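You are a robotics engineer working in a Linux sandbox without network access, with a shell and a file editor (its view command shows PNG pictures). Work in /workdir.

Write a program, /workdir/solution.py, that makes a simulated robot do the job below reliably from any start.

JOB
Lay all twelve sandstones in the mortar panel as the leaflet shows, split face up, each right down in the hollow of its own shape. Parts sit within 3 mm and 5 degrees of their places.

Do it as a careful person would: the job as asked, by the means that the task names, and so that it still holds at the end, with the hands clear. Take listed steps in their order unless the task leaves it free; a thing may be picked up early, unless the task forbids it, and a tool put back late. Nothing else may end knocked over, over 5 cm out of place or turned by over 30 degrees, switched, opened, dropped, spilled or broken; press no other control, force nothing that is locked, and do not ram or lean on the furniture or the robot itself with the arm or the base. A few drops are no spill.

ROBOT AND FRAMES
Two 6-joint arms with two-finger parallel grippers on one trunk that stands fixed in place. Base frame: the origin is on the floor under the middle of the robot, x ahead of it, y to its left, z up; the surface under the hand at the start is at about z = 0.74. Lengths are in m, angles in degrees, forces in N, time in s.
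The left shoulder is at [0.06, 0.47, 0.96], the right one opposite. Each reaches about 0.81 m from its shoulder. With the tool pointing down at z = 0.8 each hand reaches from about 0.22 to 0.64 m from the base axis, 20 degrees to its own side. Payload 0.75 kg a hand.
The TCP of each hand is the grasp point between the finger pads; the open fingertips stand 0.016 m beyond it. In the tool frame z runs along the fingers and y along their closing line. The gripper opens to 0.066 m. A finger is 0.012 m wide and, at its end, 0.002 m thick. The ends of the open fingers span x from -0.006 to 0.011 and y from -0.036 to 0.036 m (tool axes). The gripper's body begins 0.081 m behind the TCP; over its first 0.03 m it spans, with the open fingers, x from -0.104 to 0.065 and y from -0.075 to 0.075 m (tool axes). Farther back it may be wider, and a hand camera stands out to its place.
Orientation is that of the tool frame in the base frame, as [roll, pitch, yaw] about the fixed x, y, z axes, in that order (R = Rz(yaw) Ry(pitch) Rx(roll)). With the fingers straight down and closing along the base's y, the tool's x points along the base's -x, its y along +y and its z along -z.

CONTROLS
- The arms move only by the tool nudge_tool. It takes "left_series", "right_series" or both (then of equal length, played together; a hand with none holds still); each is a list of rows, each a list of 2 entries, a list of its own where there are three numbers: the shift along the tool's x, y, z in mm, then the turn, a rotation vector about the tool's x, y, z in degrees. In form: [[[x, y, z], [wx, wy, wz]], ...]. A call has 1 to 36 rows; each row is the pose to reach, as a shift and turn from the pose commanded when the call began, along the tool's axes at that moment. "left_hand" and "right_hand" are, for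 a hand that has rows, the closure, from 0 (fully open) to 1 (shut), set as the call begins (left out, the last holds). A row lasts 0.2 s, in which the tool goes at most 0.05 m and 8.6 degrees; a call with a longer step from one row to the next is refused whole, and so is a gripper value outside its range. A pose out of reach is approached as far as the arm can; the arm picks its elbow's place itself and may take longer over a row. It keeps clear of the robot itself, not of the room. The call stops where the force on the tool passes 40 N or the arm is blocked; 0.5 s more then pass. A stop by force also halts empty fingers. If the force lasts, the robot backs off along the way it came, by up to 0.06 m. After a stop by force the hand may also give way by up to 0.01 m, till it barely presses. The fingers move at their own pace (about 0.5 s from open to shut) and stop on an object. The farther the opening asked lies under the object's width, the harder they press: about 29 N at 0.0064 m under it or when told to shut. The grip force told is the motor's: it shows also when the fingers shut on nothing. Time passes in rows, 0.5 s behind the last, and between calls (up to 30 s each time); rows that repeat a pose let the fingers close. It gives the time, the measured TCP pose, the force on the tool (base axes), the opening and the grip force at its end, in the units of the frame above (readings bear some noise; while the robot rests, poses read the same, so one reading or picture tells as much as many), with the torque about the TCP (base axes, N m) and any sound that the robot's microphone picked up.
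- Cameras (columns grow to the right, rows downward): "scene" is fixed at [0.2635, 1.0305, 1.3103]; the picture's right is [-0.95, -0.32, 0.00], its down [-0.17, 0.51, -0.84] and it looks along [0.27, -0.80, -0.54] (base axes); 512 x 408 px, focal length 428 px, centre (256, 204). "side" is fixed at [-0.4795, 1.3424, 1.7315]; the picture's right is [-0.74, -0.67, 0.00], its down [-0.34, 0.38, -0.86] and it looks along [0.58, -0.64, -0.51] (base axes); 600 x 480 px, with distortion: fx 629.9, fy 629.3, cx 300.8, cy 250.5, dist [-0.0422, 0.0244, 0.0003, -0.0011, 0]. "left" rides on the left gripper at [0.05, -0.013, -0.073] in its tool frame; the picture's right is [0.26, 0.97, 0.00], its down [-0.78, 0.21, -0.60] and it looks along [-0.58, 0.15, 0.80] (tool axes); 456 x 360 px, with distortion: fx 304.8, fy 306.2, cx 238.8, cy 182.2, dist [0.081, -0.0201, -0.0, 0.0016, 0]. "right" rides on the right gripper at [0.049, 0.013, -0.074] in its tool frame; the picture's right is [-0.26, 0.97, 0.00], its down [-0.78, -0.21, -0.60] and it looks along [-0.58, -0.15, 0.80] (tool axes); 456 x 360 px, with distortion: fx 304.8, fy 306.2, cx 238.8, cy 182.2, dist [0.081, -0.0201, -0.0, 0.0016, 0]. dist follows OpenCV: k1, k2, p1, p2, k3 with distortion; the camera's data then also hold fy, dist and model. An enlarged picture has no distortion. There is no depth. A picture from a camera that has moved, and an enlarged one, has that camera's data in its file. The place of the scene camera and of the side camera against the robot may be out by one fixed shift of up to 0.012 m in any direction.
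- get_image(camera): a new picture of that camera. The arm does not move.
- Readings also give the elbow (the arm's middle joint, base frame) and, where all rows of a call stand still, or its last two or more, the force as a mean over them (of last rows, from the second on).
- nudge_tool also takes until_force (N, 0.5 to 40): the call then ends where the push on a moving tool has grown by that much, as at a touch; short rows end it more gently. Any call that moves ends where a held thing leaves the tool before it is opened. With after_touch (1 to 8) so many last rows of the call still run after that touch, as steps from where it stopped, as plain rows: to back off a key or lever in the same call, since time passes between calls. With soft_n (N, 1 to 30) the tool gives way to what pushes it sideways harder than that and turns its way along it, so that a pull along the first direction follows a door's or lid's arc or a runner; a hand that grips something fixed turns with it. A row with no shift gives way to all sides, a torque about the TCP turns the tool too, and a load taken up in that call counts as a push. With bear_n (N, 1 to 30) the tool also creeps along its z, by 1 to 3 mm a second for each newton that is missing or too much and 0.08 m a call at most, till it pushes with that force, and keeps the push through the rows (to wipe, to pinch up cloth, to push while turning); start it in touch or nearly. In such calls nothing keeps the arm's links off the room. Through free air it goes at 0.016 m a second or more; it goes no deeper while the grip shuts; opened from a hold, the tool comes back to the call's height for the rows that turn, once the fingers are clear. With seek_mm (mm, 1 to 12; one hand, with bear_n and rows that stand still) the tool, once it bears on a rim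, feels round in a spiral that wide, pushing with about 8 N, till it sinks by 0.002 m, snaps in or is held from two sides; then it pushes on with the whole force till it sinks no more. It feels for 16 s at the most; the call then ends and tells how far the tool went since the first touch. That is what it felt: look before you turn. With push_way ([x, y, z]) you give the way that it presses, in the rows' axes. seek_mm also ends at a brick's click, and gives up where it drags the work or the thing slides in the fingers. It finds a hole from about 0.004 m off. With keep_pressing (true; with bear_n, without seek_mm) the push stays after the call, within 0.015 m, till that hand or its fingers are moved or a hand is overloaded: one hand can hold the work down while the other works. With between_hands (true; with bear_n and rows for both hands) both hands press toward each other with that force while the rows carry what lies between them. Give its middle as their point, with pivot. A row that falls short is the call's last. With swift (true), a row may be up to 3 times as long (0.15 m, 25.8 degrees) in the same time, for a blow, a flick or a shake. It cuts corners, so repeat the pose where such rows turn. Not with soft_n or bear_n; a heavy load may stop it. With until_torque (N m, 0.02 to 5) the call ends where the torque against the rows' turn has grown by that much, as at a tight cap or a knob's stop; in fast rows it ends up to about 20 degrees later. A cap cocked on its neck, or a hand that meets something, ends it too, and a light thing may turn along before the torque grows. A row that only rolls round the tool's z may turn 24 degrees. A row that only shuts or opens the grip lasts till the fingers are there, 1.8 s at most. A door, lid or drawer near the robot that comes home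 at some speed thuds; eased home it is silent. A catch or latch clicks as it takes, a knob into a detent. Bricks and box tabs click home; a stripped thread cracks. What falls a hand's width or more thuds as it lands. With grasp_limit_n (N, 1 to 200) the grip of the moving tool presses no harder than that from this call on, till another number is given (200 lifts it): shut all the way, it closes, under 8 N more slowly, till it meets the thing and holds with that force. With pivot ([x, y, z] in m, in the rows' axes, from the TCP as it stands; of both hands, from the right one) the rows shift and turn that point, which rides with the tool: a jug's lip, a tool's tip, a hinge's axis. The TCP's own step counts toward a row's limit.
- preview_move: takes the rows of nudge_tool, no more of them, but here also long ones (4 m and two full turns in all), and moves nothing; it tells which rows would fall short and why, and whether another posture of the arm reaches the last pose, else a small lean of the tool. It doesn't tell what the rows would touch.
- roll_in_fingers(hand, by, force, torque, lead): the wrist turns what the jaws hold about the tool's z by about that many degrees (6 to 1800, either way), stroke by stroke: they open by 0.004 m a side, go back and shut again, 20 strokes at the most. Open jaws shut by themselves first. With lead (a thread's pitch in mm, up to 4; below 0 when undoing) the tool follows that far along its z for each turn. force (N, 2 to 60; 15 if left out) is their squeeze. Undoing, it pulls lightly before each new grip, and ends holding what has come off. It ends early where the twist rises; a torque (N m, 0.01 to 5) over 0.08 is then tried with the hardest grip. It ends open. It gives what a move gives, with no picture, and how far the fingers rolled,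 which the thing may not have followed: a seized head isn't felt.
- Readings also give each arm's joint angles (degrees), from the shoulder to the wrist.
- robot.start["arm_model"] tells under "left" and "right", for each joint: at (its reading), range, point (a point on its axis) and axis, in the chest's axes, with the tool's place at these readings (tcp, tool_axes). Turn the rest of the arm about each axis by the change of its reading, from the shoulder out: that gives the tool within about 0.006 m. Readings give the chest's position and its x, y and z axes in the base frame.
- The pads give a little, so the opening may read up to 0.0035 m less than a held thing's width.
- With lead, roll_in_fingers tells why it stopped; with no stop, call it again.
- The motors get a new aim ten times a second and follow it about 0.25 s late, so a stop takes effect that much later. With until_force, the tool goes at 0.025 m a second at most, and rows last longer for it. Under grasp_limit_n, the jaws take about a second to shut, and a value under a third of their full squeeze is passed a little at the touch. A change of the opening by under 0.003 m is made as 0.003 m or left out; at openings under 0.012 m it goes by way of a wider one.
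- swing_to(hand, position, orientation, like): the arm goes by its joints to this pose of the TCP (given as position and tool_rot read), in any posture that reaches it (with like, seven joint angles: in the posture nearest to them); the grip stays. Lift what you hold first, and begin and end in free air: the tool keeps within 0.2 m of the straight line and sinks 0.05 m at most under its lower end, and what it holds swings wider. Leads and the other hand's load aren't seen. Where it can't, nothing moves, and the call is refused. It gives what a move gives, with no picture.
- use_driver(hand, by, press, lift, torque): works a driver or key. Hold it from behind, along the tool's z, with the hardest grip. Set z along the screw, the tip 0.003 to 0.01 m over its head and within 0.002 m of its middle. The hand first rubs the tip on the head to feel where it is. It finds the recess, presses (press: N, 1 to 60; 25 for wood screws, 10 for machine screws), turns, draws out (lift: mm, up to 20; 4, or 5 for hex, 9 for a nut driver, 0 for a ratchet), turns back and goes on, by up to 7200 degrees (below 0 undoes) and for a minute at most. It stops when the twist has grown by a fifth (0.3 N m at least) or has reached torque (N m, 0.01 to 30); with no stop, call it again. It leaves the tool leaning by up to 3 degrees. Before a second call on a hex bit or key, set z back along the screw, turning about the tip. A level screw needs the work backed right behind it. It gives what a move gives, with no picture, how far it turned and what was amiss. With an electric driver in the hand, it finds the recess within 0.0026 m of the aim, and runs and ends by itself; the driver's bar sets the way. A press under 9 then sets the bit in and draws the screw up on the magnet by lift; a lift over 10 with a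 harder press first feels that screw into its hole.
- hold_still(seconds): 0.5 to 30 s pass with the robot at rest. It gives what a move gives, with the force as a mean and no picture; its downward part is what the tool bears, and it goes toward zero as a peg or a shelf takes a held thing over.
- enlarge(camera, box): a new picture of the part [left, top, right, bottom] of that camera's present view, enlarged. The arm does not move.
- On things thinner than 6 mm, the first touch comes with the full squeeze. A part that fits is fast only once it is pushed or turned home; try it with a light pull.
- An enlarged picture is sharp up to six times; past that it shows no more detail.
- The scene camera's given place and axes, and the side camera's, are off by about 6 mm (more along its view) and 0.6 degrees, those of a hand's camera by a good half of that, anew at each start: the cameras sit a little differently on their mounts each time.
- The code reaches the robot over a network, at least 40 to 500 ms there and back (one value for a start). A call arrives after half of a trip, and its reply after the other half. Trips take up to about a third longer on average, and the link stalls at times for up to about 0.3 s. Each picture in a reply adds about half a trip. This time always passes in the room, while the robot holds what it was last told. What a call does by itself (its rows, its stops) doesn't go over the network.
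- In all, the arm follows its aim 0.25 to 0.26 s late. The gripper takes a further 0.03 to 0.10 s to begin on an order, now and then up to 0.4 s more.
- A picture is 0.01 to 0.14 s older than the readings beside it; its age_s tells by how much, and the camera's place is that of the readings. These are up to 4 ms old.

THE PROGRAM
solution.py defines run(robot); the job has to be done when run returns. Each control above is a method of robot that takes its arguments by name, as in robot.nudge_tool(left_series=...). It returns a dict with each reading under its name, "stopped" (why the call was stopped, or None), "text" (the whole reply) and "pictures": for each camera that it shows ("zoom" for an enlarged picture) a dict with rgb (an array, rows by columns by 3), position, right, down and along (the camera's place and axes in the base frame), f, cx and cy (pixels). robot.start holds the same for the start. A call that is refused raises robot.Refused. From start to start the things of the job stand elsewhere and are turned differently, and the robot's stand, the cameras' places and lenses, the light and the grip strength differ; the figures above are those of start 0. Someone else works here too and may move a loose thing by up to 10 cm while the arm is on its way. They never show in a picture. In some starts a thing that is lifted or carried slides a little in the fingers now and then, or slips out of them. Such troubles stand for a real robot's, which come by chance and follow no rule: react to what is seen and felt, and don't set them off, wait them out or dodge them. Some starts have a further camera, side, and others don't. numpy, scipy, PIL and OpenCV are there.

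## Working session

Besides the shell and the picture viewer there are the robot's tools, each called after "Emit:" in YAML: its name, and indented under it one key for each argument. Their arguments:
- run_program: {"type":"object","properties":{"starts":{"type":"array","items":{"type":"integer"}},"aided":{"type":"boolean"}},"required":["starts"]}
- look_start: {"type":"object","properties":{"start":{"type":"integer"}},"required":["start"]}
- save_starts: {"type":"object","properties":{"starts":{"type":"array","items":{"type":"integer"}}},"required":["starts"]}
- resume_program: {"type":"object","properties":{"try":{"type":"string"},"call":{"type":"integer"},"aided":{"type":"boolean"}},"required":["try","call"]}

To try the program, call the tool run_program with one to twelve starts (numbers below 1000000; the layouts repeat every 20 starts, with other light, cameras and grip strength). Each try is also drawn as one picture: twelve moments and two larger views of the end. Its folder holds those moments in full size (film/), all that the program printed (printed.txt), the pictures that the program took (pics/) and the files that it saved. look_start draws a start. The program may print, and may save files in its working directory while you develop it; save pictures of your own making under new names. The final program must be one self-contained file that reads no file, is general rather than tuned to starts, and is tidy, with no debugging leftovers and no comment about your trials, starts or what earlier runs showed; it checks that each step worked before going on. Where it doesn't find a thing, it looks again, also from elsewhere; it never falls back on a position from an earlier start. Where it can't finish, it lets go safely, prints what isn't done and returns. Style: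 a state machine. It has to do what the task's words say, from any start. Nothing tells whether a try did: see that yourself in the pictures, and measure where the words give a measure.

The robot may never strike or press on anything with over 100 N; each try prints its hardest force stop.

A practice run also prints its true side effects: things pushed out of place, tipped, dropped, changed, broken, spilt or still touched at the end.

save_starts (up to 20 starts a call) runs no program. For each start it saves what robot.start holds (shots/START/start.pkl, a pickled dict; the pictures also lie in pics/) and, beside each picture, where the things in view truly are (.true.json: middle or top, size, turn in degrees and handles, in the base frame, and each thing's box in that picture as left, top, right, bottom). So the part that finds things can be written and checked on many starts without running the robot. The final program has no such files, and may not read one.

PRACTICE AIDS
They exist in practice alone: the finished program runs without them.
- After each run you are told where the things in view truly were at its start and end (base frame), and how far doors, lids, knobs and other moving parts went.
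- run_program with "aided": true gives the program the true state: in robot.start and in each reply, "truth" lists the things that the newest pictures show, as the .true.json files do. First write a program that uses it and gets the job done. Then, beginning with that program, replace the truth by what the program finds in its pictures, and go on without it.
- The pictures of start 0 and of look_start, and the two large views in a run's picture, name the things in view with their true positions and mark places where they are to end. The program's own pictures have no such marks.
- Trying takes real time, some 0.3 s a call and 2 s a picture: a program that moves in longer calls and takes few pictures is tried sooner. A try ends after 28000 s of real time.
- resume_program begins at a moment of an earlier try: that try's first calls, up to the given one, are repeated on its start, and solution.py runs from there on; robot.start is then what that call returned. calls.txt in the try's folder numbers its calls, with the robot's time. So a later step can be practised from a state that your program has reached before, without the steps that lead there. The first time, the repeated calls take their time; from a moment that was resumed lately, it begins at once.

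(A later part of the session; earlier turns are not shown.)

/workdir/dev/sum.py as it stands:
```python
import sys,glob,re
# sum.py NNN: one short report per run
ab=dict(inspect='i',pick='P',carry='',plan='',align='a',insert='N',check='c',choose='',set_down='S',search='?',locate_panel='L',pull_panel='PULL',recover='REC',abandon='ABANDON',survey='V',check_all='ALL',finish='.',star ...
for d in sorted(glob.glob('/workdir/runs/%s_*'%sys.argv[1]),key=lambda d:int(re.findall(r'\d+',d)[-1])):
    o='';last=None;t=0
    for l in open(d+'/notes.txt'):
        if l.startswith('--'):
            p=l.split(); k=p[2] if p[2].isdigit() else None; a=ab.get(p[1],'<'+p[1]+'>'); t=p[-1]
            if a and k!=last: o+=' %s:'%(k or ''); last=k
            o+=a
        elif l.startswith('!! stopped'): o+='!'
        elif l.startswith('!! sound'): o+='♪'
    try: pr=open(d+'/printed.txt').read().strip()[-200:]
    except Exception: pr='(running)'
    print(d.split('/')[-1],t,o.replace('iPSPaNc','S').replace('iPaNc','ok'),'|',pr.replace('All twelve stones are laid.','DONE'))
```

Emit:
run_program:
  starts: [34,28,32,27,38,25,24,48]

```text
start 34: the program ran to its end; ended at 2167 s after 727 calls; force stops 0; side effects: none; picture: runs/021_start34/film.png
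truly, at the start (base frame, m): mortar panel middle [0.5, 0.13, 0.753], turned -90.0 degrees; orange sandstone middle [0.382, -0.266, 0.764], turned 145.0 degrees; cream sandstone middle [0.53, 0.527, 0.764], turned 87.0 degrees; brown sandstone middle [0.626, -0.287, 0.765], turned 114.0 degrees; yellow sandstone middle [0.681, 0.552, 0.762], turned -117.0 degrees; beige sandstone middle [0.536, -0.303, 0.764], turned 19.0 degrees; red sandstone middle [0.574, -0.149, 0.765], turned 42.0 degrees; yellow sandstone middle [0.397, 0.564, 0.764], turned -118.0 degrees; cream sandstone middle [0.657, 0.413, 0.764], turned -16.0 degrees; brown sandstone middle [0.675, -0.156, 0.762], turned -89.0 degrees; yellow sandstone middle [0.389, 0.413, 0.764], turned -87.0 degrees; beige sandstone middle [0.516, 0.425, 0.764], turned -11.0 degrees; orange sandstone middle [0.403, -0.164, 0.765], turned -115.0 degrees; second stone board middle [0.523, -0.198, 0.746], turned -89.0 degrees; teal t-shirt middle [0.445, -0.498, 0.762], its own corners (two of the hem, then the upper outer ends) [[0.468, -0.549, 0.743], [0.439, -0.494, 0.742], [0.507, -0.466, 0.741], [0.33, -0.542, 0.741]], the middle of its top edge [0.41, -0.453, 0.742], 22% lying open
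truly, at the end (base frame, m): mortar panel middle [0.467, 0.145, 0.753], turned -89.0 degrees; orange sandstone middle [0.409, 0.251, 0.765], turned -89.0 degrees; cream sandstone middle [0.411, 0.173, 0.765], turned -89.0 degrees; brown sandstone middle [0.413, 0.1, 0.766], turned -89.0 degrees; yellow sandstone middle [0.414, 0.022, 0.765], turned -90.0 degrees; beige sandstone middle [0.469, 0.269, 0.765], turned -89.0 degrees; red sandstone middle [0.47, 0.185, 0.766], turned -89.0 degrees; yellow sandstone middle [0.471, 0.098, 0.765], turned -89.0 degrees; cream sandstone middle [0.472, 0.029, 0.765], turned -89.0 degrees; brown sandstone middle [0.523, 0.264, 0.766], turned -89.0 degrees; yellow sandstone middle [0.524, 0.187, 0.765], turned -89.0 degrees; beige sandstone middle [0.526, 0.099, 0.765], turned -89.0 degrees; orange sandstone middle [0.529, 0.018, 0.766], turned -89.0 degrees; teal t-shirt middle [0.445, -0.498, 0.762], its own corners (two of the hem, then the upper outer ends) [[0.468, -0.549, 0.743], [0.439, -0.494, 0.742], [0.507, -0.466, 0.741], [0.33, -0.542, 0.741]], the middle of its top edge [0.41, -0.453, 0.742], 22% lying open; first stone board middle [0.53, 0.465, 0.746], turned -90.0 degrees; second stone board middle [0.522, -0.198, 0.746], turned -89.0 degrees
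All twelve stones are laid.

start 28: the program ran to its end; ended at 4118 s after 1518 calls; force stops 0; side effects: none; picture: runs/021_start28/film.png
truly, at the start (base frame, m): mortar panel middle [0.501, 0.055, 0.753], turned -178.0 degrees; orange sandstone middle [0.442, -0.32, 0.764], turned -75.0 degrees; cream sandstone middle [0.48, 0.563, 0.764], turned -71.0 degrees; brown sandstone middle [0.683, -0.245, 0.763], turned 71.0 degrees; yellow sandstone middle [0.622, 0.528, 0.764], turned -95.0 degrees; beige sandstone middle [0.528, -0.245, 0.764], turned -177.0 degrees; red sandstone middle [0.524, -0.192, 0.765], turned 179.0 degrees; yellow sandstone middle [0.34, 0.454, 0.752], turned 99.0 degrees; cream sandstone middle [0.636, 0.351, 0.764], turned 21.0 degrees; brown sandstone middle [0.657, -0.15, 0.765], turned 6.0 degrees; yellow sandstone middle [0.426, 0.386, 0.764], turned -20.0 degrees; beige sandstone middle [0.53, 0.403, 0.764], turned 92.0 degrees; orange sandstone middle [0.39, -0.176, 0.765], turned 90.0 degrees; second stone board middle [0.53, -0.205, 0.746], turned -90.0 degrees
truly, at the end (base frame, m): mortar panel middle [0.473, 0.083, 0.753], turned -177.0 degrees; orange sandstone middle [0.578, 0.142, 0.765], turned -177.0 degrees; cream sandstone middle [0.5, 0.138, 0.765], turned -177.0 degrees; brown sandstone middle [0.425, 0.135, 0.766], turned -176.0 degrees; yellow sandstone middle [0.346, 0.128, 0.765], turned -177.0 degrees; beige sandstone middle [0.598, 0.085, 0.765], turned -176.0 degrees; red sandstone middle [0.511, 0.081, 0.766], turned -176.0 degrees; yellow sandstone middle [0.428, 0.076, 0.765], turned -176.0 degrees; cream sandstone middle [0.356, 0.07, 0.765], turned -177.0 degrees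; brown sandstone middle [0.593, 0.03, 0.766], turned -177.0 degrees; yellow sandstone middle [0.518, 0.026, 0.765], turned -177.0 degrees; beige sandstone middle [0.431, 0.02, 0.765], turned -177.0 degrees; orange sandstone middle [0.349, 0.015, 0.766], turned -177.0 degrees; teal t-shirt middle [0.445, -0.498, 0.762], its own corners (two of the hem, then the upper outer ends) [[0.468, -0.549, 0.743], [0.439, -0.494, 0.742], [0.507, -0.466, 0.741], [0.33, -0.542, 0.741]], the middle of its top edge [0.41, -0.453, 0.742], 22% lying open; first stone board middle [0.53, 0.465, 0.746], turned -90.0 degrees; second stone board middle [0.53, -0.205, 0.746], turned -90.0 degrees
All twelve stones are laid.

start 32: the program ran to its end; ended at 1603 s after 565 calls; force stops 0; side effects: none; picture: runs/021_start32/film.png
truly, at the start (base frame, m): mortar panel middle [0.455, 0.135, 0.753], turned -159.0 degrees; orange sandstone middle [0.409, -0.295, 0.764], turned 30.0 degrees; cream sandstone middle [0.53, 0.509, 0.764], turned 88.0 degrees; brown sandstone middle [0.624, -0.309, 0.765], turned -172.0 degrees; yellow sandstone middle [0.664, 0.524, 0.764], turned 115.0 degrees; beige sandstone middle [0.523, -0.247, 0.764], turned 84.0 degrees; red sandstone middle [0.536, -0.146, 0.765], turned -91.0 degrees; yellow sandstone middle [0.374, 0.544, 0.761], turned -123.0 degrees; cream sandstone middle [0.632, 0.402, 0.764], turned -57.0 degrees; brown sandstone middle [0.644, -0.111, 0.765], turned -8.0 degrees; yellow sandstone middle [0.377, 0.382, 0.761], turned -177.0 degrees; beige sandstone middle [0.499, 0.371, 0.764], turned 176.0 degrees; orange sandstone middle [0.407, -0.141, 0.765], turned 56.0 degrees; second stone board middle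 [0.538, -0.209, 0.746], turned -88.0 degrees; teal t-shirt middle [0.445, -0.498, 0.762], its own corners (two of the hem, then the upper outer ends) [[0.469, -0.548, 0.743], [0.44, -0.494, 0.742], [0.507, -0.465, 0.741], [0.33, -0.542, 0.741]], the middle of its top edge [0.41, -0.452, 0.742], 22% lying open
truly, at the end (base frame, m): mortar panel middle [0.455, 0.135, 0.753], turned -159.0 degrees; orange sandstone middle [0.535, 0.224, 0.765], turned -159.0 degrees; cream sandstone middle [0.462, 0.195, 0.765], turned -159.0 degrees; brown sandstone middle [0.392, 0.169, 0.766], turned -159.0 degrees; yellow sandstone middle [0.322, 0.141, 0.765], turned -158.0 degrees; beige sandstone middle [0.572, 0.174, 0.765], turned -159.0 degrees; red sandstone middle [0.494, 0.144, 0.766], turned -159.0 degrees; yellow sandstone middle [0.414, 0.113, 0.765], turned -159.0 degrees; cream sandstone middle [0.35, 0.088, 0.765], turned -159.0 degrees; brown sandstone middle [0.585, 0.121, 0.766], turned -159.0 degrees; yellow sandstone middle [0.514, 0.093, 0.765], turned -159.0 degrees; beige sandstone middle [0.434, 0.064, 0.765], turned -159.0 degrees; orange sandstone middle [0.358, 0.033, 0.766], turned -160.0 degrees; teal t-shirt middle [0.445, -0.498, 0.762], its own corners (two of the hem, then the upper outer ends) [[0.469, -0.548, 0.743], [0.44, -0.494, 0.742], [0.507, -0.465, 0.741], [0.33, -0.542, 0.741]], the middle of its top edge [0.41, -0.452, 0.742], 22% lying open; first stone board middle [0.53, 0.446, 0.746], turned -89.0 degrees; second stone board middle [0.538, -0.209, 0.746], turned -88.0 degrees
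All twelve stones are laid.

start 27: the program ran to its end; ended at 2896 s after 1056 calls; force stops 0; side effects: none; picture: runs/021_start27/film.png
truly, at the start (base frame, m): mortar panel middle [0.504, 0.138, 0.753], turned -87.0 degrees; orange sandstone middle [0.419, -0.31, 0.764], turned 149.0 degrees; cream sandstone middle [0.481, 0.521, 0.764], turned 164.0 degrees; brown sandstone middle [0.654, -0.296, 0.765], turned -110.0 degrees; yellow sandstone middle [0.68, 0.537, 0.762], turned -16.0 degrees; beige sandstone middle [0.517, -0.327, 0.764], turned 99.0 degrees; red sandstone middle [0.53, -0.143, 0.765], turned -93.0 degrees; yellow sandstone middle [0.377, 0.489, 0.762], turned -162.0 degrees; cream sandstone middle [0.643, 0.372, 0.764], turned 166.0 degrees; brown sandstone middle [0.676, -0.144, 0.765], turned -129.0 degrees; yellow sandstone middle [0.381, 0.396, 0.762], turned -105.0 degrees; beige sandstone middle [0.542, 0.394, 0.764], turned 87.0 degrees; orange sandstone middle [0.408, -0.2, 0.765], turned 166.0 degrees; second stone board middle [0.53, -0.205, 0.746], turned -90.0 degrees; teal t-shirt middle [0.445, -0.498, 0.762], its own corners (two of the hem, then the upper outer ends) [[0.468, -0.549, 0.743], [0.439, -0.494, 0.742], [0.507, -0.466, 0.741], [0.33, -0.542, 0.741]], the middle of its top edge [0.41, -0.453, 0.742], 22% lying open
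truly, at the end (base frame, m): mortar panel middle [0.504, 0.138, 0.753], turned -88.0 degrees; orange sandstone middle [0.445, 0.244, 0.765], turned -87.0 degrees; cream sandstone middle [0.447, 0.165, 0.765], turned -88.0 degrees; brown sandstone middle [0.451, 0.091, 0.766], turned -88.0 degrees; yellow sandstone middle [0.455, 0.013, 0.765], turned -88.0 degrees; beige sandstone middle [0.504, 0.263, 0.765], turned -87.0 degrees; red sandstone middle [0.506, 0.179, 0.766], turned -88.0 degrees; yellow sandstone middle [0.51, 0.092, 0.765], turned -87.0 degrees; cream sandstone middle [0.513, 0.021, 0.765], turned -88.0 degrees; brown sandstone middle [0.557, 0.258, 0.766], turned -87.0 degrees; yellow sandstone middle [0.561, 0.182, 0.765], turned -87.0 degrees; beige sandstone middle [0.564, 0.096, 0.765], turned -88.0 degrees; orange sandstone middle [0.569, 0.015, 0.766], turned -88.0 degrees; teal t-shirt middle [0.445, -0.498, 0.762], its own corners (two of the hem, then the upper outer ends) [[0.468, -0.549, 0.743], [0.439, -0.494, 0.742], [0.507, -0.466, 0.741], [0.33, -0.542, 0.741]], the middle of its top edge [0.41, -0.453, 0.742], 22% lying open; first stone board middle [0.53, 0.465, 0.746], turned -90.0 degrees; second stone board middle [0.53, -0.205, 0.746], turned -90.0 degrees
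All twelve stones are laid.

start 38: the program ran to its end; ended at 1603 s after 607 calls; force stops 0; side effects: none; picture: runs/021_start38/film.png
truly, at the start (base frame, m): mortar panel middle [0.457, 0.282, 0.753], turned -30.0 degrees; orange sandstone middle [0.41, -0.149, 0.764], turned 84.0 degrees; cream sandstone middle [0.52, 0.705, 0.764], turned 87.0 degrees; brown sandstone middle [0.66, -0.174, 0.765], turned -74.0 degrees; yellow sandstone middle [0.635, 0.748, 0.764], turned 160.0 degrees; beige sandstone middle [0.496, -0.158, 0.764], turned 91.0 degrees; red sandstone middle [0.53, 0.008, 0.765], turned -93.0 degrees; yellow sandstone middle [0.353, 0.693, 0.758], turned 19.0 degrees; cream sandstone middle [0.629, 0.53, 0.764], turned -18.0 degrees; brown sandstone middle [0.598, 0.046, 0.765], turned -107.0 degrees; yellow sandstone middle [0.39, 0.542, 0.764], turned -159.0 degrees; beige sandstone middle [0.467, 0.621, 0.764], turned -175.0 degrees; orange sandstone middle [0.438, 0.008, 0.765], turned -95.0 degrees; second stone board middle [0.53, -0.055, 0.746], turned -90.0 degrees; teal t-shirt middle [0.445, -0.348, 0.762], its own corners (two of the hem, then the upper outer ends) [[0.469, -0.398, 0.743], [0.439, -0.344, 0.742], [0.507, -0.315, 0.741], [0.33, -0.392, 0.741]], the middle of its top edge [0.41, -0.302, 0.742], 22% lying open; sandstone leaflet middle [0.794, 0.291, 0.873], turned -92.0 degrees
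truly, at the end (base frame, m): mortar panel middle [0.457, 0.282, 0.753], turned -30.0 degrees; orange sandstone middle [0.335, 0.289, 0.765], turned -30.0 degrees; cream sandstone middle [0.404, 0.251, 0.765], turned -29.0 degrees; brown sandstone middle [0.47, 0.213, 0.766], turned -30.0 degrees; yellow sandstone middle [0.537, 0.175, 0.765], turned -29.0 degrees; beige sandstone middle [0.351, 0.348, 0.765], turned -30.0 degrees; red sandstone middle [0.423, 0.305, 0.766], turned -30.0 degrees; yellow sandstone middle [0.499, 0.265, 0.765], turned -30.0 degrees; cream sandstone middle [0.56, 0.228, 0.765], turned -30.0 degrees; brown sandstone middle [0.382, 0.391, 0.766], turned -30.0 degrees; yellow sandstone middle [0.45, 0.355, 0.765], turned -30.0 degrees; beige sandstone middle [0.526, 0.312, 0.765], turned -29.0 degrees; orange sandstone middle [0.595, 0.271, 0.766], turned -30.0 degrees; teal t-shirt middle [0.445, -0.348, 0.762], its own corners (two of the hem, then the upper outer ends) [[0.469, -0.398, 0.743], [0.439, -0.344, 0.742], [0.507, -0.315, 0.741], [0.33, -0.392, 0.741]], the middle of its top edge [0.41, -0.302, 0.742], 22% lying open; first stone board middle [0.52, 0.643, 0.746], turned -90.0 degrees
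All twelve stones are laid.

start 25: the program ran to its end; ended at 1884 s after 638 calls; force stops 0; side effects: none; picture: runs/021_start25/film.png
truly, at the start (base frame, m): mortar panel middle [0.48, 0.217, 0.753], turned 174.0 degrees; orange sandstone middle [0.418, -0.209, 0.764], turned 51.0 degrees; cream sandstone middle [0.52, 0.573, 0.764], turned 90.0 degrees; brown sandstone middle [0.651, -0.157, 0.765], turned -179.0 degrees; yellow sandstone middle [0.634, 0.552, 0.764], turned 78.0 degrees; beige sandstone middle [0.533, -0.23, 0.764], turned -76.0 degrees; red sandstone middle [0.555, -0.071, 0.765], turned -90.0 degrees; yellow sandstone middle [0.415, 0.522, 0.764], turned -26.0 degrees; cream sandstone middle [0.596, 0.394, 0.764], turned -22.0 degrees; brown sandstone middle [0.63, -0.073, 0.765], turned -83.0 degrees; yellow sandstone middle [0.362, 0.422, 0.759], turned 42.0 degrees; beige sandstone middle [0.475, 0.43, 0.764], turned 1.0 degrees; orange sandstone middle [0.447, -0.083, 0.765], turned -92.0 degrees; second stone board middle [0.542, -0.14, 0.746], turned -87.0 degrees; teal t-shirt middle [0.445, -0.448, 0.762], its own corners (two of the hem, then the upper outer ends) [[0.468, -0.499, 0.743], [0.439, -0.444, 0.742], [0.507, -0.416, 0.741], [0.33, -0.492, 0.741]], the middle of its top edge [0.41, -0.403, 0.742], 22% lying open; first stone board middle [0.523, 0.51, 0.746], turned -87.0 degrees
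truly, at the end (base frame, m): mortar panel middle [0.48, 0.217, 0.753], turned 174.0 degrees; orange sandstone middle [0.592, 0.261, 0.765], turned 174.0 degrees; cream sandstone middle [0.514, 0.269, 0.765], turned 174.0 degrees; brown sandstone middle [0.44, 0.275, 0.766], turned 174.0 degrees; yellow sandstone middle [0.363, 0.283, 0.765], turned 175.0 degrees; beige sandstone middle [0.602, 0.2, 0.765], turned 174.0 degrees; red sandstone middle [0.519, 0.209, 0.766], turned 175.0 degrees; yellow sandstone middle [0.433, 0.217, 0.765], turned 174.0 degrees; cream sandstone middle [0.364, 0.225, 0.765], turned 175.0 degrees; brown sandstone middle [0.592, 0.148, 0.766], turned 175.0 degrees; yellow sandstone middle [0.516, 0.154, 0.765], turned 174.0 degrees; beige sandstone middle [0.428, 0.163, 0.765], turned 174.0 degrees; orange sandstone middle [0.348, 0.171, 0.766], turned 174.0 degrees; teal t-shirt middle [0.445, -0.448, 0.762], its own corners (two of the hem, then the upper outer ends) [[0.468, -0.499, 0.743], [0.439, -0.444, 0.742], [0.507, -0.416, 0.741], [0.33, -0.492, 0.741]], the middle of its top edge [0.41, -0.403, 0.742], 22% lying open; first stone board middle [0.523, 0.51, 0.746], turned -87.0 degrees
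All twelve stones are laid.

start 24: the program ran to its end; ended at 1791 s after 690 calls; force stops 0; side effects: none; picture: runs/021_start24/film.png
truly, at the start (base frame, m): mortar panel middle [0.5, 0.115, 0.753], turned 173.0 degrees; orange sandstone middle [0.439, -0.249, 0.764], turned 19.0 degrees; cream sandstone middle [0.502, 0.595, 0.764], turned -153.0 degrees; brown sandstone middle [0.642, -0.253, 0.765], turned 74.0 degrees; yellow sandstone middle [0.664, 0.567, 0.762], turned 69.0 degrees; beige sandstone middle [0.53, -0.217, 0.764], turned 94.0 degrees; red sandstone middle [0.526, -0.107, 0.765], turned 72.0 degrees; yellow sandstone middle [0.357, 0.577, 0.761], turned -64.0 degrees; cream sandstone middle [0.587, 0.485, 0.764], turned 177.0 degrees; brown sandstone middle [0.669, -0.126, 0.765], turned 2.0 degrees; yellow sandstone middle [0.419, 0.467, 0.764], turned -13.0 degrees; beige sandstone middle [0.564, 0.415, 0.764], turned 171.0 degrees; orange sandstone middle [0.417, -0.082, 0.765], turned -119.0 degrees; second stone board middle [0.53, -0.155, 0.746], turned -90.0 degrees; teal t-shirt middle [0.445, -0.448, 0.762], its own corners (two of the hem, then the upper outer ends) [[0.469, -0.498, 0.743], [0.439, -0.444, 0.742], [0.507, -0.415, 0.741], [0.33, -0.492, 0.741]], the middle of its top edge [0.41, -0.402, 0.742], 22% lying open; first stone board middle [0.51, 0.507, 0.746], turned -93.0 degrees
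truly, at the end (base frame, m): mortar panel middle [0.5, 0.115, 0.753], turned 173.0 degrees; orange sandstone middle [0.615, 0.157, 0.765], turned 173.0 degrees; cream sandstone middle [0.536, 0.166, 0.765], turned 173.0 degrees; brown sandstone middle [0.461, 0.175, 0.766], turned 173.0 degrees; yellow sandstone middle [0.384, 0.184, 0.765], turned 173.0 degrees; beige sandstone middle [0.625, 0.097, 0.765], turned 173.0 degrees; red sandstone middle [0.539, 0.106, 0.766], turned 174.0 degrees; yellow sandstone middle [0.454, 0.116, 0.765], turned 174.0 degrees; cream sandstone middle [0.385, 0.124, 0.765], turned 173.0 degrees; brown sandstone middle [0.61, 0.042, 0.766], turned 173.0 degrees; yellow sandstone middle [0.536, 0.053, 0.765], turned 173.0 degrees; beige sandstone middle [0.447, 0.063, 0.765], turned 173.0 degrees; orange sandstone middle [0.367, 0.072, 0.766], turned 173.0 degrees; teal t-shirt middle [0.445, -0.448, 0.762], its own corners (two of the hem, then the upper outer ends) [[0.469, -0.498, 0.743], [0.439, -0.444, 0.742], [0.507, -0.415, 0.741], [0.33, -0.492, 0.741]], the middle of its top edge [0.41, -0.402, 0.742], 22% lying open; first stone board middle [0.509, 0.507, 0.746], turned -93.0 degrees
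All twelve stones are laid.

start 48: the program ran to its end; ended at 1974 s after 733 calls; force stops 0; side effects: none; picture: runs/021_start48/film.png
truly, at the start (base frame, m): mortar panel middle [0.501, 0.055, 0.753], turned -178.0 degrees; orange sandstone middle [0.442, -0.32, 0.764], turned -75.0 degrees; cream sandstone middle [0.48, 0.563, 0.764], turned -71.0 degrees; brown sandstone middle [0.683, -0.245, 0.763], turned 71.0 degrees; yellow sandstone middle [0.622, 0.528, 0.764], turned -95.0 degrees; beige sandstone middle [0.528, -0.245, 0.764], turned -177.0 degrees; red sandstone middle [0.524, -0.192, 0.765], turned 179.0 degrees; yellow sandstone middle [0.34, 0.454, 0.752], turned 99.0 degrees; cream sandstone middle [0.636, 0.351, 0.764], turned 21.0 degrees; brown sandstone middle [0.657, -0.15, 0.765], turned 6.0 degrees; yellow sandstone middle [0.426, 0.386, 0.764], turned -20.0 degrees; beige sandstone middle [0.53, 0.403, 0.764], turned 92.0 degrees; orange sandstone middle [0.39, -0.176, 0.765], turned 90.0 degrees; second stone board middle [0.53, -0.205, 0.746], turned -90.0 degrees; teal t-shirt middle [0.445, -0.498, 0.762], its own corners (two of the hem, then the upper outer ends) [[0.468, -0.549, 0.743], [0.439, -0.494, 0.742], [0.507, -0.466, 0.741], [0.33, -0.542, 0.741]], the middle of its top edge [0.41, -0.453, 0.742], 22% lying open
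truly, at the end (base frame, m): mortar panel middle [0.477, 0.087, 0.753], turned -179.0 degrees; orange sandstone middle [0.584, 0.143, 0.765], turned -179.0 degrees; cream sandstone middle [0.506, 0.141, 0.765], turned -179.0 degrees; brown sandstone middle [0.432, 0.141, 0.766], turned -178.0 degrees; yellow sandstone middle [0.354, 0.139, 0.765], turned -179.0 degrees; beige sandstone middle [0.602, 0.085, 0.765], turned -179.0 degrees; red sandstone middle [0.516, 0.084, 0.766], turned -178.0 degrees; yellow sandstone middle [0.432, 0.083, 0.765], turned -178.0 degrees; cream sandstone middle [0.362, 0.08, 0.765], turned -179.0 degrees; brown sandstone middle [0.596, 0.03, 0.766], turned -179.0 degrees; yellow sandstone middle [0.52, 0.028, 0.765], turned -179.0 degrees; beige sandstone middle [0.433, 0.027, 0.765], turned -179.0 degrees; orange sandstone middle [0.351, 0.025, 0.766], turned -179.0 degrees; teal t-shirt middle [0.445, -0.498, 0.762], its own corners (two of the hem, then the upper outer ends) [[0.468, -0.549, 0.743], [0.439, -0.494, 0.742], [0.507, -0.466, 0.741], [0.33, -0.542, 0.741]], the middle of its top edge [0.41, -0.453, 0.742], 22% lying open; first stone board middle [0.53, 0.465, 0.746], turned -90.0 degrees; second stone board middle [0.53, -0.205, 0.746], turned -90.0 degrees
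All twelve stones are laid.
```

```bash
cd /workdir; python dev/sum.py 021
```

```text
021_start24 t=1786 FCV 0:iPSiPaNaaNc 1:ok 2:ok 3:iPSok 4:iPSok 5:iP!REC?iPS!REC?iPSok 6:ok 7:ok 8:iPSiPaNaNc 9:ok 10:iPSiPok 11:iPSokALL :. | DONE
021_start25 t=1878 FCV 0:i<push>iPSok 1:ok 2:ok 3:iPiPiPSok 4:iPSok 5:iPSok 6:ok 7:ok 8:iPSiPiPok 9:ok 10:iPSiPok 11:okALL :. | DONE
021_start27 t=2890 FCV 0:iPi<push>iPSok 1:iPi?ok 2:ok 3:iPSiPaSiPaNaSiPaSiPSiPaNaSiPaSiPaNaSiPSiPSiPaSiPaSiPSiPSiPaNaSok 4:iPSok 5:iPSok 6:ok 7:iPSok 8:iPSok 9:iP!REC?ok 10:iPSok 11:okALL :. | DONE
021_start28 t=4112 FCV 0:PULLLiPSiPaaSok 1:ok 2:ok 3:ok 4:iPSiPSok 5:iPSok 6:ok 7:ok 8:iPSiPSiPSiPSiPSiPSiPSiPSiPSiPSiPSiPSiPSiPSiPSiPSiPSiPSiPSiPSi 9:ok 10:i<push>iPSiPSiPSiPSiPSiPSiPSiPSiPSiPSiPSiPSiPSiPSiPSiPSiPSiPSiPSiP 11:ok<second_round>V 8:iPSok 10:iPSokALL :. | DONE
021_start32 t=1597 FCV 0:iPi?iPSok 1:ok 2:ok 3:ok 4:iPSok 5:iPSok 6:ok 7:ok 8:iPSok 9:ok 10:iPSok 11:okALL :. | DONE
021_start34 t=2158 FCV 0:PULLLi 5:iPS 0:i 10:iPPS 0:i<push>i<push>iPSok 1:ok 2:ok 3:iPSiPi?iPSok 4:iPSok 5:iPSok 6:ok 7:ok 8:iPSok 9:ok 10:ok 11:iPSokALL :. | DONE
021_start38 t=1598 FCV 0:i<push>i<push>iPSok 1:ok 2:ok 3:ok 4:iPSok 5:iPSok 6:ok 7:ok 8:iPSok 9:ok 10:i<push>iPSok 11:iPSokALL :. | DONE
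021_start48 t=1968 FCV 0:PULLLiPSiPaSiPaNaNaNaNc 1:iPiPaNaNc 2:ok 3:ok 4:iPSok 5:iPiPSok 6:ok 7:ok 8:iPSiPSok 9:ok 10:?<push>iPSok 11:okALL :. | DONE
```

```bash
cd /workdir; wc -l src/* ; ls runs | tail -12; cat src/f_plan.py
```

```text
   259 src/a_geometry.py
   130 src/b_kinematics.py
   404 src/c_vision.py
   252 src/d_arm.py
   140 src/e_table.py
   265 src/f_plan.py
   573 src/g_job.py
  2023 total
017_start34
018_start34
019_start34
020_start34
021_start24
021_start25
021_start27
021_start28
021_start32
021_start34
021_start38
021_start48
# ---------------------------------------------------------------------------------------------
# Choosing grips.  A cost rates how awkward something is; what can't be done costs infinity.
# ---------------------------------------------------------------------------------------------

RELEASE_GAP = 0.005   # by which the fingers open inside the joints between the stones
DETOUR_COST = 3.0     # of putting a stone down on the table and taking it anew
PULL_COST = 7.0       # laying that is more awkward than this calls for drawing the panel nearer
PULL_LIMIT = 0.036    # by no more than this
PUSH_COST = 7.0       # a grip that is more awkward than this calls for turning the stone first
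CLEAR_COST = 12.0     # and one more awkward than this for putting its neighbours aside
PUSH_PITCHES = (0, -15, 15, 25, 31, 36, 40, 44, 48, 51)


class Grip:
    """A way to take a stone by its two parallel sides.

    hand: the pose of the hand in the stone's frame; skew and roll turn it out of square with
    the stone, which then has to give as the fingers shut.
    """

    def __init__(self, stone, flip, pitch, along, height, skew=0.0, roll=0.0):
        tip = np.array([along, stone.mid_y, height + 0.003 * abs(np.sin(np.radians(pitch)))])
        self.square = hand_pose(tip, flip, pitch)
        self.hand = about(tip, turn(Z, skew) @ turn(X, roll)) @ self.square
        self.posture, self.depth = (flip, pitch), stone.height - tip[2]
        overhang = max(stone.grip_span[0] - along, along - stone.grip_span[1], 0.0)
        self.cost = (pitch / 24) ** 2 + (along / 0.011) ** 2 + abs(skew) / 3 + abs(roll) / 2 + overhang / 0.001


@functools.cache
def grips(stone, laying):
    """Shallow and square grips for laying, or any grips for fetching; the easiest first."""
    alongs = np.unique(np.clip(0.006 * np.arange(-4, 5), *stone.grip_span))
    pitches = (-30, -24, -16, -8, 0, 8, 16, 24, 30, 35, 40, 44, 48)
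    if laying:
        ways = [(0.0155, 0, 0)]
    else:
        alongs, pitches = (alongs[0] - 0.005, *alongs, alongs[-1] + 0.005), (*pitches, 51)
        ways = itertools.product((0.011, 0.0155), (0, -8, 8, -16, 16, -24, 24), (0, -6, 6, -12, 12))
    options = [Grip(stone, flip, pitch, along, *way)
               for way in ways for flip in (0, 180) for pitch in pitches for along in alongs]
    return sorted(options, key=lambda grip: grip.cost - grip.depth)


def way_out(hand):
    """The direction in which open fingers leave a stone: as near to upward as they can."""
    return unit(Z - hand[2, 1] * hand[:3, 1])


def put_cost(arm, table, stone, hand, slack=False):
    """Cost of bringing a stone down to this pose of the hand, and of letting go there.

    With slack, the margins that a plan keeps for errors of measurement may be used up.
    """
    cost = arm.strain(raised(hand, 0.0 if slack else -0.013), raised(hand, 0.055), slack=slack)
    if cost < np.inf and table.fits_hand(raised(hand, 0.002 * slack), stone.width + RELEASE_GAP, stone):
        return cost
    return np.inf


def plan_lay(arm, table, stone, hold, slack=False):
    """Cost of laying a stone that has pose hold in the hand, and its pose in the panel's frame.

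    Where the arm can't reach otherwise, the stone comes down with one long side first.
    """
    best = np.inf, None
    for roll in (0, -3, 3, -6, 6):
        if abs(roll) < best[0]:
            rise = stone.width / 2 * np.sin(np.radians(abs(roll)))
            seat = stone.seat @ shift(z=rise) @ about(stone.mid_y * Y, turn(X, roll))
            cost = abs(roll) + put_cost(arm, table, stone, table.panel @ seat @ inv(hold), slack)
            best = min(best, (cost, seat), key=lambda option: option[0])
    return best


def ways_to_lay(arm, table, stone, within):
    """Cost and grip of the easiest ways for an arm to lay a stone, one for each posture of the hand."""
    ways, least = {}, np.inf
    for grip in itertools.takewhile(lambda grip: grip.cost < least + within, grips(stone, True)):
        known = ways.get(grip.posture, (np.inf,))[0]
        cost = grip.cost + plan_lay(arm, table, stone, inv(grip.hand))[0] if grip.cost < known else np.inf
        if cost < known:
            ways[grip.posture], least = (cost, grip), min(least, cost)
    return list(ways.values())


def lay_cost(arms, table, stone):
    return min((cost for arm in arms for cost, _ in ways_to_lay(arm, table, stone, 0.0)), default=np.inf)


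def pick_opening(table, stone, place, grip):
    """The widest opening with which the fingers get round a stone at this place, or None."""
    hand = place @ grip.hand
    for opening in (FULL_OPENING, stone.width + 0.016, stone.width + 0.008):
        fingers = apply(hand, np.concatenate(both_fingers(FINGER, opening)))
        if (opening <= FULL_OPENING and stone.distance(place, fingers).min() > 0.0015
                and all(table.fits_hand(shift(*back * way_out(hand)) @ hand, opening, stone) for back in (0.0, 0.02))):
            return opening
    return None


def plan_pick(arms, table, stone, detour_cost, avoid=()):
    """Arm, grip and opening for taking a stone; one that can go on to lay it unless that is awkward."""
    place, best, plan = table.loose[stone], np.inf, None
    detour = detour_cost + min(lay_cost(arms, table, stone), 20.0)
    for laying in (True, False):
        for grip in grips(stone, laying):
            base = grip.cost + (0.0 if laying else detour)
            if base >= best:
                break
            hand = place @ grip.hand
            for arm in arms:
                cost = base + arm.strain(hand, raised(hand, 0.05))
                cost += sum(3.0 for failed in avoid if norm(failed.hand - grip.hand) < 0.2)
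                if laying and cost < best:
                    cost += plan_lay(arm, table, stone, inv(grip.hand))[0]
                opening = pick_opening(table, stone, place, grip) if cost < best else None
                if opening:
                    best, plan = cost, (arm, grip, opening)
    return plan


def plan_set_down(arm, arms, table, stone, hold, aside=False):
    """A free place for a held stone, from which it can then be taken for laying.

    A stone that is only put aside goes near the arm's home, where it is in nobody's way.
    """
    ways = [(cost, other, grip) for other in arms if not aside for cost, grip in ways_to_lay(other, table, stone, 3.0)]
    ways = sorted(ways, key=lambda way: way[0]) + [(30.0, arm, grip) for grip in grips(stone, True)[:2]]
    ends = np.array([arm.home[:2, 3]] if aside else [arm.hand[:2, 3], (table.panel @ stone.seat)[:2, 3]])
    spots = sorted((3.0 * norm(ends - spot[:2], axis=1).sum() + 1.5 * (spot[2] > TABLE_Z), *spot)
                   for spot in table.free_spots(stone))
    leans = [(0.0, np.eye(4))] + [(angle / 3, turn(axis, way * angle))
                                  for angle in (10, 20, 30) for axis in (X, Y) for way in (-1, 1)]
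    best, plan = np.inf, None
    for (awkward, lean), (far, *spot) in itertools.product(leans, spots):
        for yaw in range(0, 360, 30) if awkward + far + ways[0][0] < best else ():
            place = flat(*spot, yaw)
            release = raised(place @ lean, -apply(lean, stone.foot)[:, 2].min())
            first = awkward + far + put_cost(arm, table, stone, release @ inv(hold))
            for cost, other, grip in ways:
                if first + cost < best:
                    cost += first + other.strain(place @ grip.hand, raised(place @ grip.hand, 0.06))
                    if cost < best and pick_opening(table, stone, place, grip):
                        best, plan = cost, release
    return plan


def bearing(arm, point):
    """Direction and distance of a point from an arm's shoulder, seen from above."""
    x, y = (point - SHOULDER[arm.side])[:2]
    return np.degrees(np.arctan2(y, x)), np.hypot(x, y)


def taking_cost(arm, table, stone, place):
    """Cost of the easiest square grip at a place; failing one, a measure of how far off it is."""
    heading, distance = bearing(arm, place[:3, 3])
    best = 9.0 + abs(wrap(2.0 * (yaw_of(place) - heading))) / 16 + max(distance - 0.68, 0.0) / 0.008
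    for grip in itertools.takewhile(lambda grip: grip.cost < best, grips(stone, True)):
        cost = grip.cost + arm.strain(place @ grip.hand, raised(place @ grip.hand, 0.05))
        if cost < best and pick_opening(table, stone, place, grip):
            best = cost
    return best


def slides(stone, place):
    """Points on a stone's sides, each with the poses that it takes when pushed there in 5 mm steps."""
    for a, b, side in zip(stone.top, np.roll(stone.top, -1, 0), stone.sides):
        for spot in (a + 0.012 * unit(b - a), (a + b) / 2, b - 0.012 * unit(b - a)):
            lever, gyration = np.cross(side, spot)[2], 0.55 * stone.radius
            push = 0.005 / (1.0 + (lever / gyration) ** 2)
            step = flat(*-push * side, np.degrees(push * lever / gyration ** 2))
            yield spot, side, [place @ np.linalg.matrix_power(step, k) for k in range(13)]


def push_course(arm, table, stone, spot, side, places):
    """Cost and poses of the shut fingers that push a stone through these places."""
    top, heading = apply(places[0], spot)[2], bearing(arm, places[0][:3, 3])[0]
    for depth, aside, pitch in itertools.product((0.012, 0.008, 0.005), (0, -20, 20), PUSH_PITCHES):
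        upright = hand_pose((0.0, 0.0, top - depth), heading + aside, pitch)
        fingers = apply(upright, np.concatenate(both_fingers(FINGER, 0.0)))
        fingers = fingers[fingers[:, 2] < max(top, upright[2, 3]) + 0.002, :2]
        course = []
        for place, gap in [(places[0], 0.007), *((place, 0.0) for place in places)]:
            outward = unit(place[:2, :3] @ side)
            course.append(shift(*apply(place, spot)[:2] + (gap - (fingers @ outward).min()) * outward) @ upright)
        cost = arm.strain(*course[::3], course[-1], raised(course[0], 0.03))
        if cost < 5.0 and all(table.fits_hand(T, 0.0, stone) for T in (*course[::3], course[-1])):
            return 0.5 * cost + (pitch / 35) ** 2 + (0.012 - depth) / 0.004, course
    return np.inf, None


def plan_push(arm, table, stone, earlier):
    """A course of the shut fingers that eases the taking of a stone, and its pose afterwards."""
    def trespass(T):
        """How far the stone reaches into the leaflet's room and, if it lies low, into a board."""
        on_board = on_map(table.ground, apply(T, stone.face)) > T[2, 3] + 0.007
        return np.array([max(-table.room_to_surroundings(apply(T, stone.corners)), 0.0), on_board.sum()])

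    start = table.loose[stone]
    best, plan = taking_cost(arm, table, stone, start) + 1.0, None
    for spot, side, places in slides(stone, start):
        for count in (4, 7, 10, 13):
            end = places[count - 1]
            if (trespass(end) > trespass(start)).any():
                break
            cost, course = push_course(arm, table, stone, spot, side, places[:count])
            if course is None:
                break
            end = table.lying(end)
            cost += count / 10 + sum(4.0 for T in earlier if norm(T[:2, 3] - course[0][:2, 3]) < 0.012)
            cost += 2.0 * (abs(end[2, 3] - start[2, 3]) > 0.009)
            cost += 3.0 * any(body.distance(T, apply(end, stone.corners)).min() < 0.0
                              for body, T in table.bodies(without=stone))
            if cost < best:
                cost += taking_cost(arm, table, stone, end)
                if cost < best:
                    best, plan = cost, (course, end)
    return plan


def neighbours(arm, table, stone):
    """The loose stones that lie where the hand needs room to take this one, the nearest first."""
    point = table.loose[stone][:2, 3]
    under_hand = point + 0.06 * unit(SHOULDER[arm.side][:2] - point)
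    distances = {other: norm(T[:2, 3] - under_hand) for other, T in table.loose.items() if other is not stone}
    return sorted((other for other in distances if distances[other] < 0.15), key=distances.get)


def plan_pull(arms, table, stones, home):
    """A short shift of the panel from its first place that eases the laying of these stones."""
    rim = at_height(np.concatenate([np.linspace(a, b, 12) for a, b in
                                    zip(PANEL_OUTLINE, np.roll(PANEL_OUTLINE, -1, 0))]), -0.005)
    best, plan = sum(min(lay_cost(arms, table, stone), 20.0) for stone in stones) - 2.0, None
    for way in range(0, 360, 20):
        moved = copy.copy(table)
        moved.panel = pose(table.panel[:3, :3], home[:3, 3] + PULL_LIMIT * rot(Z, way) @ X)
        points = apply(moved.panel, rim)
        ahead = points[PANEL.distance(table.panel, points) > 0.02]
        if (len(ahead) == 0 or on_map(table.bare, ahead).min() > 0.0) and all(
                stone.distance(T, points).min() > 0.005 for stone, T in table.loose.items()):
            cost = sum(min(lay_cost(arms, moved, stone), 20.0) for stone in stones)
            if cost < best:
                best, plan = cost, moved.panel[:3, 3] - table.panel[:3, 3]
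    return plan


def plan_hook(arms, table, way):
    """Arm and hand pose for drawing the panel along by a corner of an empty hollow."""
    local, heading = table.panel[:2, :2].T @ way[:2], np.degrees(np.arctan2(way[1], way[0]))
    options = []
    for stone in (stone for stone in STONES if stone not in table.laid):
        walls = -inward_normals(stone.hollow)
        for k, corner in enumerate(inset(stone.hollow, 0.01)):
            if np.linalg.solve(np.c_[walls[k], walls[k - 1]], local).min() > -0.15 and corner @ local > 0.02:
                aside = abs(corner[0] * local[1] - corner[1] * local[0])
                for arm, (flip, pitch) in itertools.product(arms, ((0, 10), (180, -10))):
                    hand = hand_pose(apply(table.panel, [*corner, -0.01]), heading + flip, pitch)
                    if table.fits_hand(raised(hand, 0.013), 0.0):
                        strain = arm.strain(hand, raised(hand, 0.07), shift(*0.08 * way) @ hand)
                        options.append((aside / 0.01 + strain, arm, hand))
    cost, arm, hand = min(options, key=lambda option: option[0], default=(np.inf, None, None))
    return (arm, hand) if cost < np.inf else None
```

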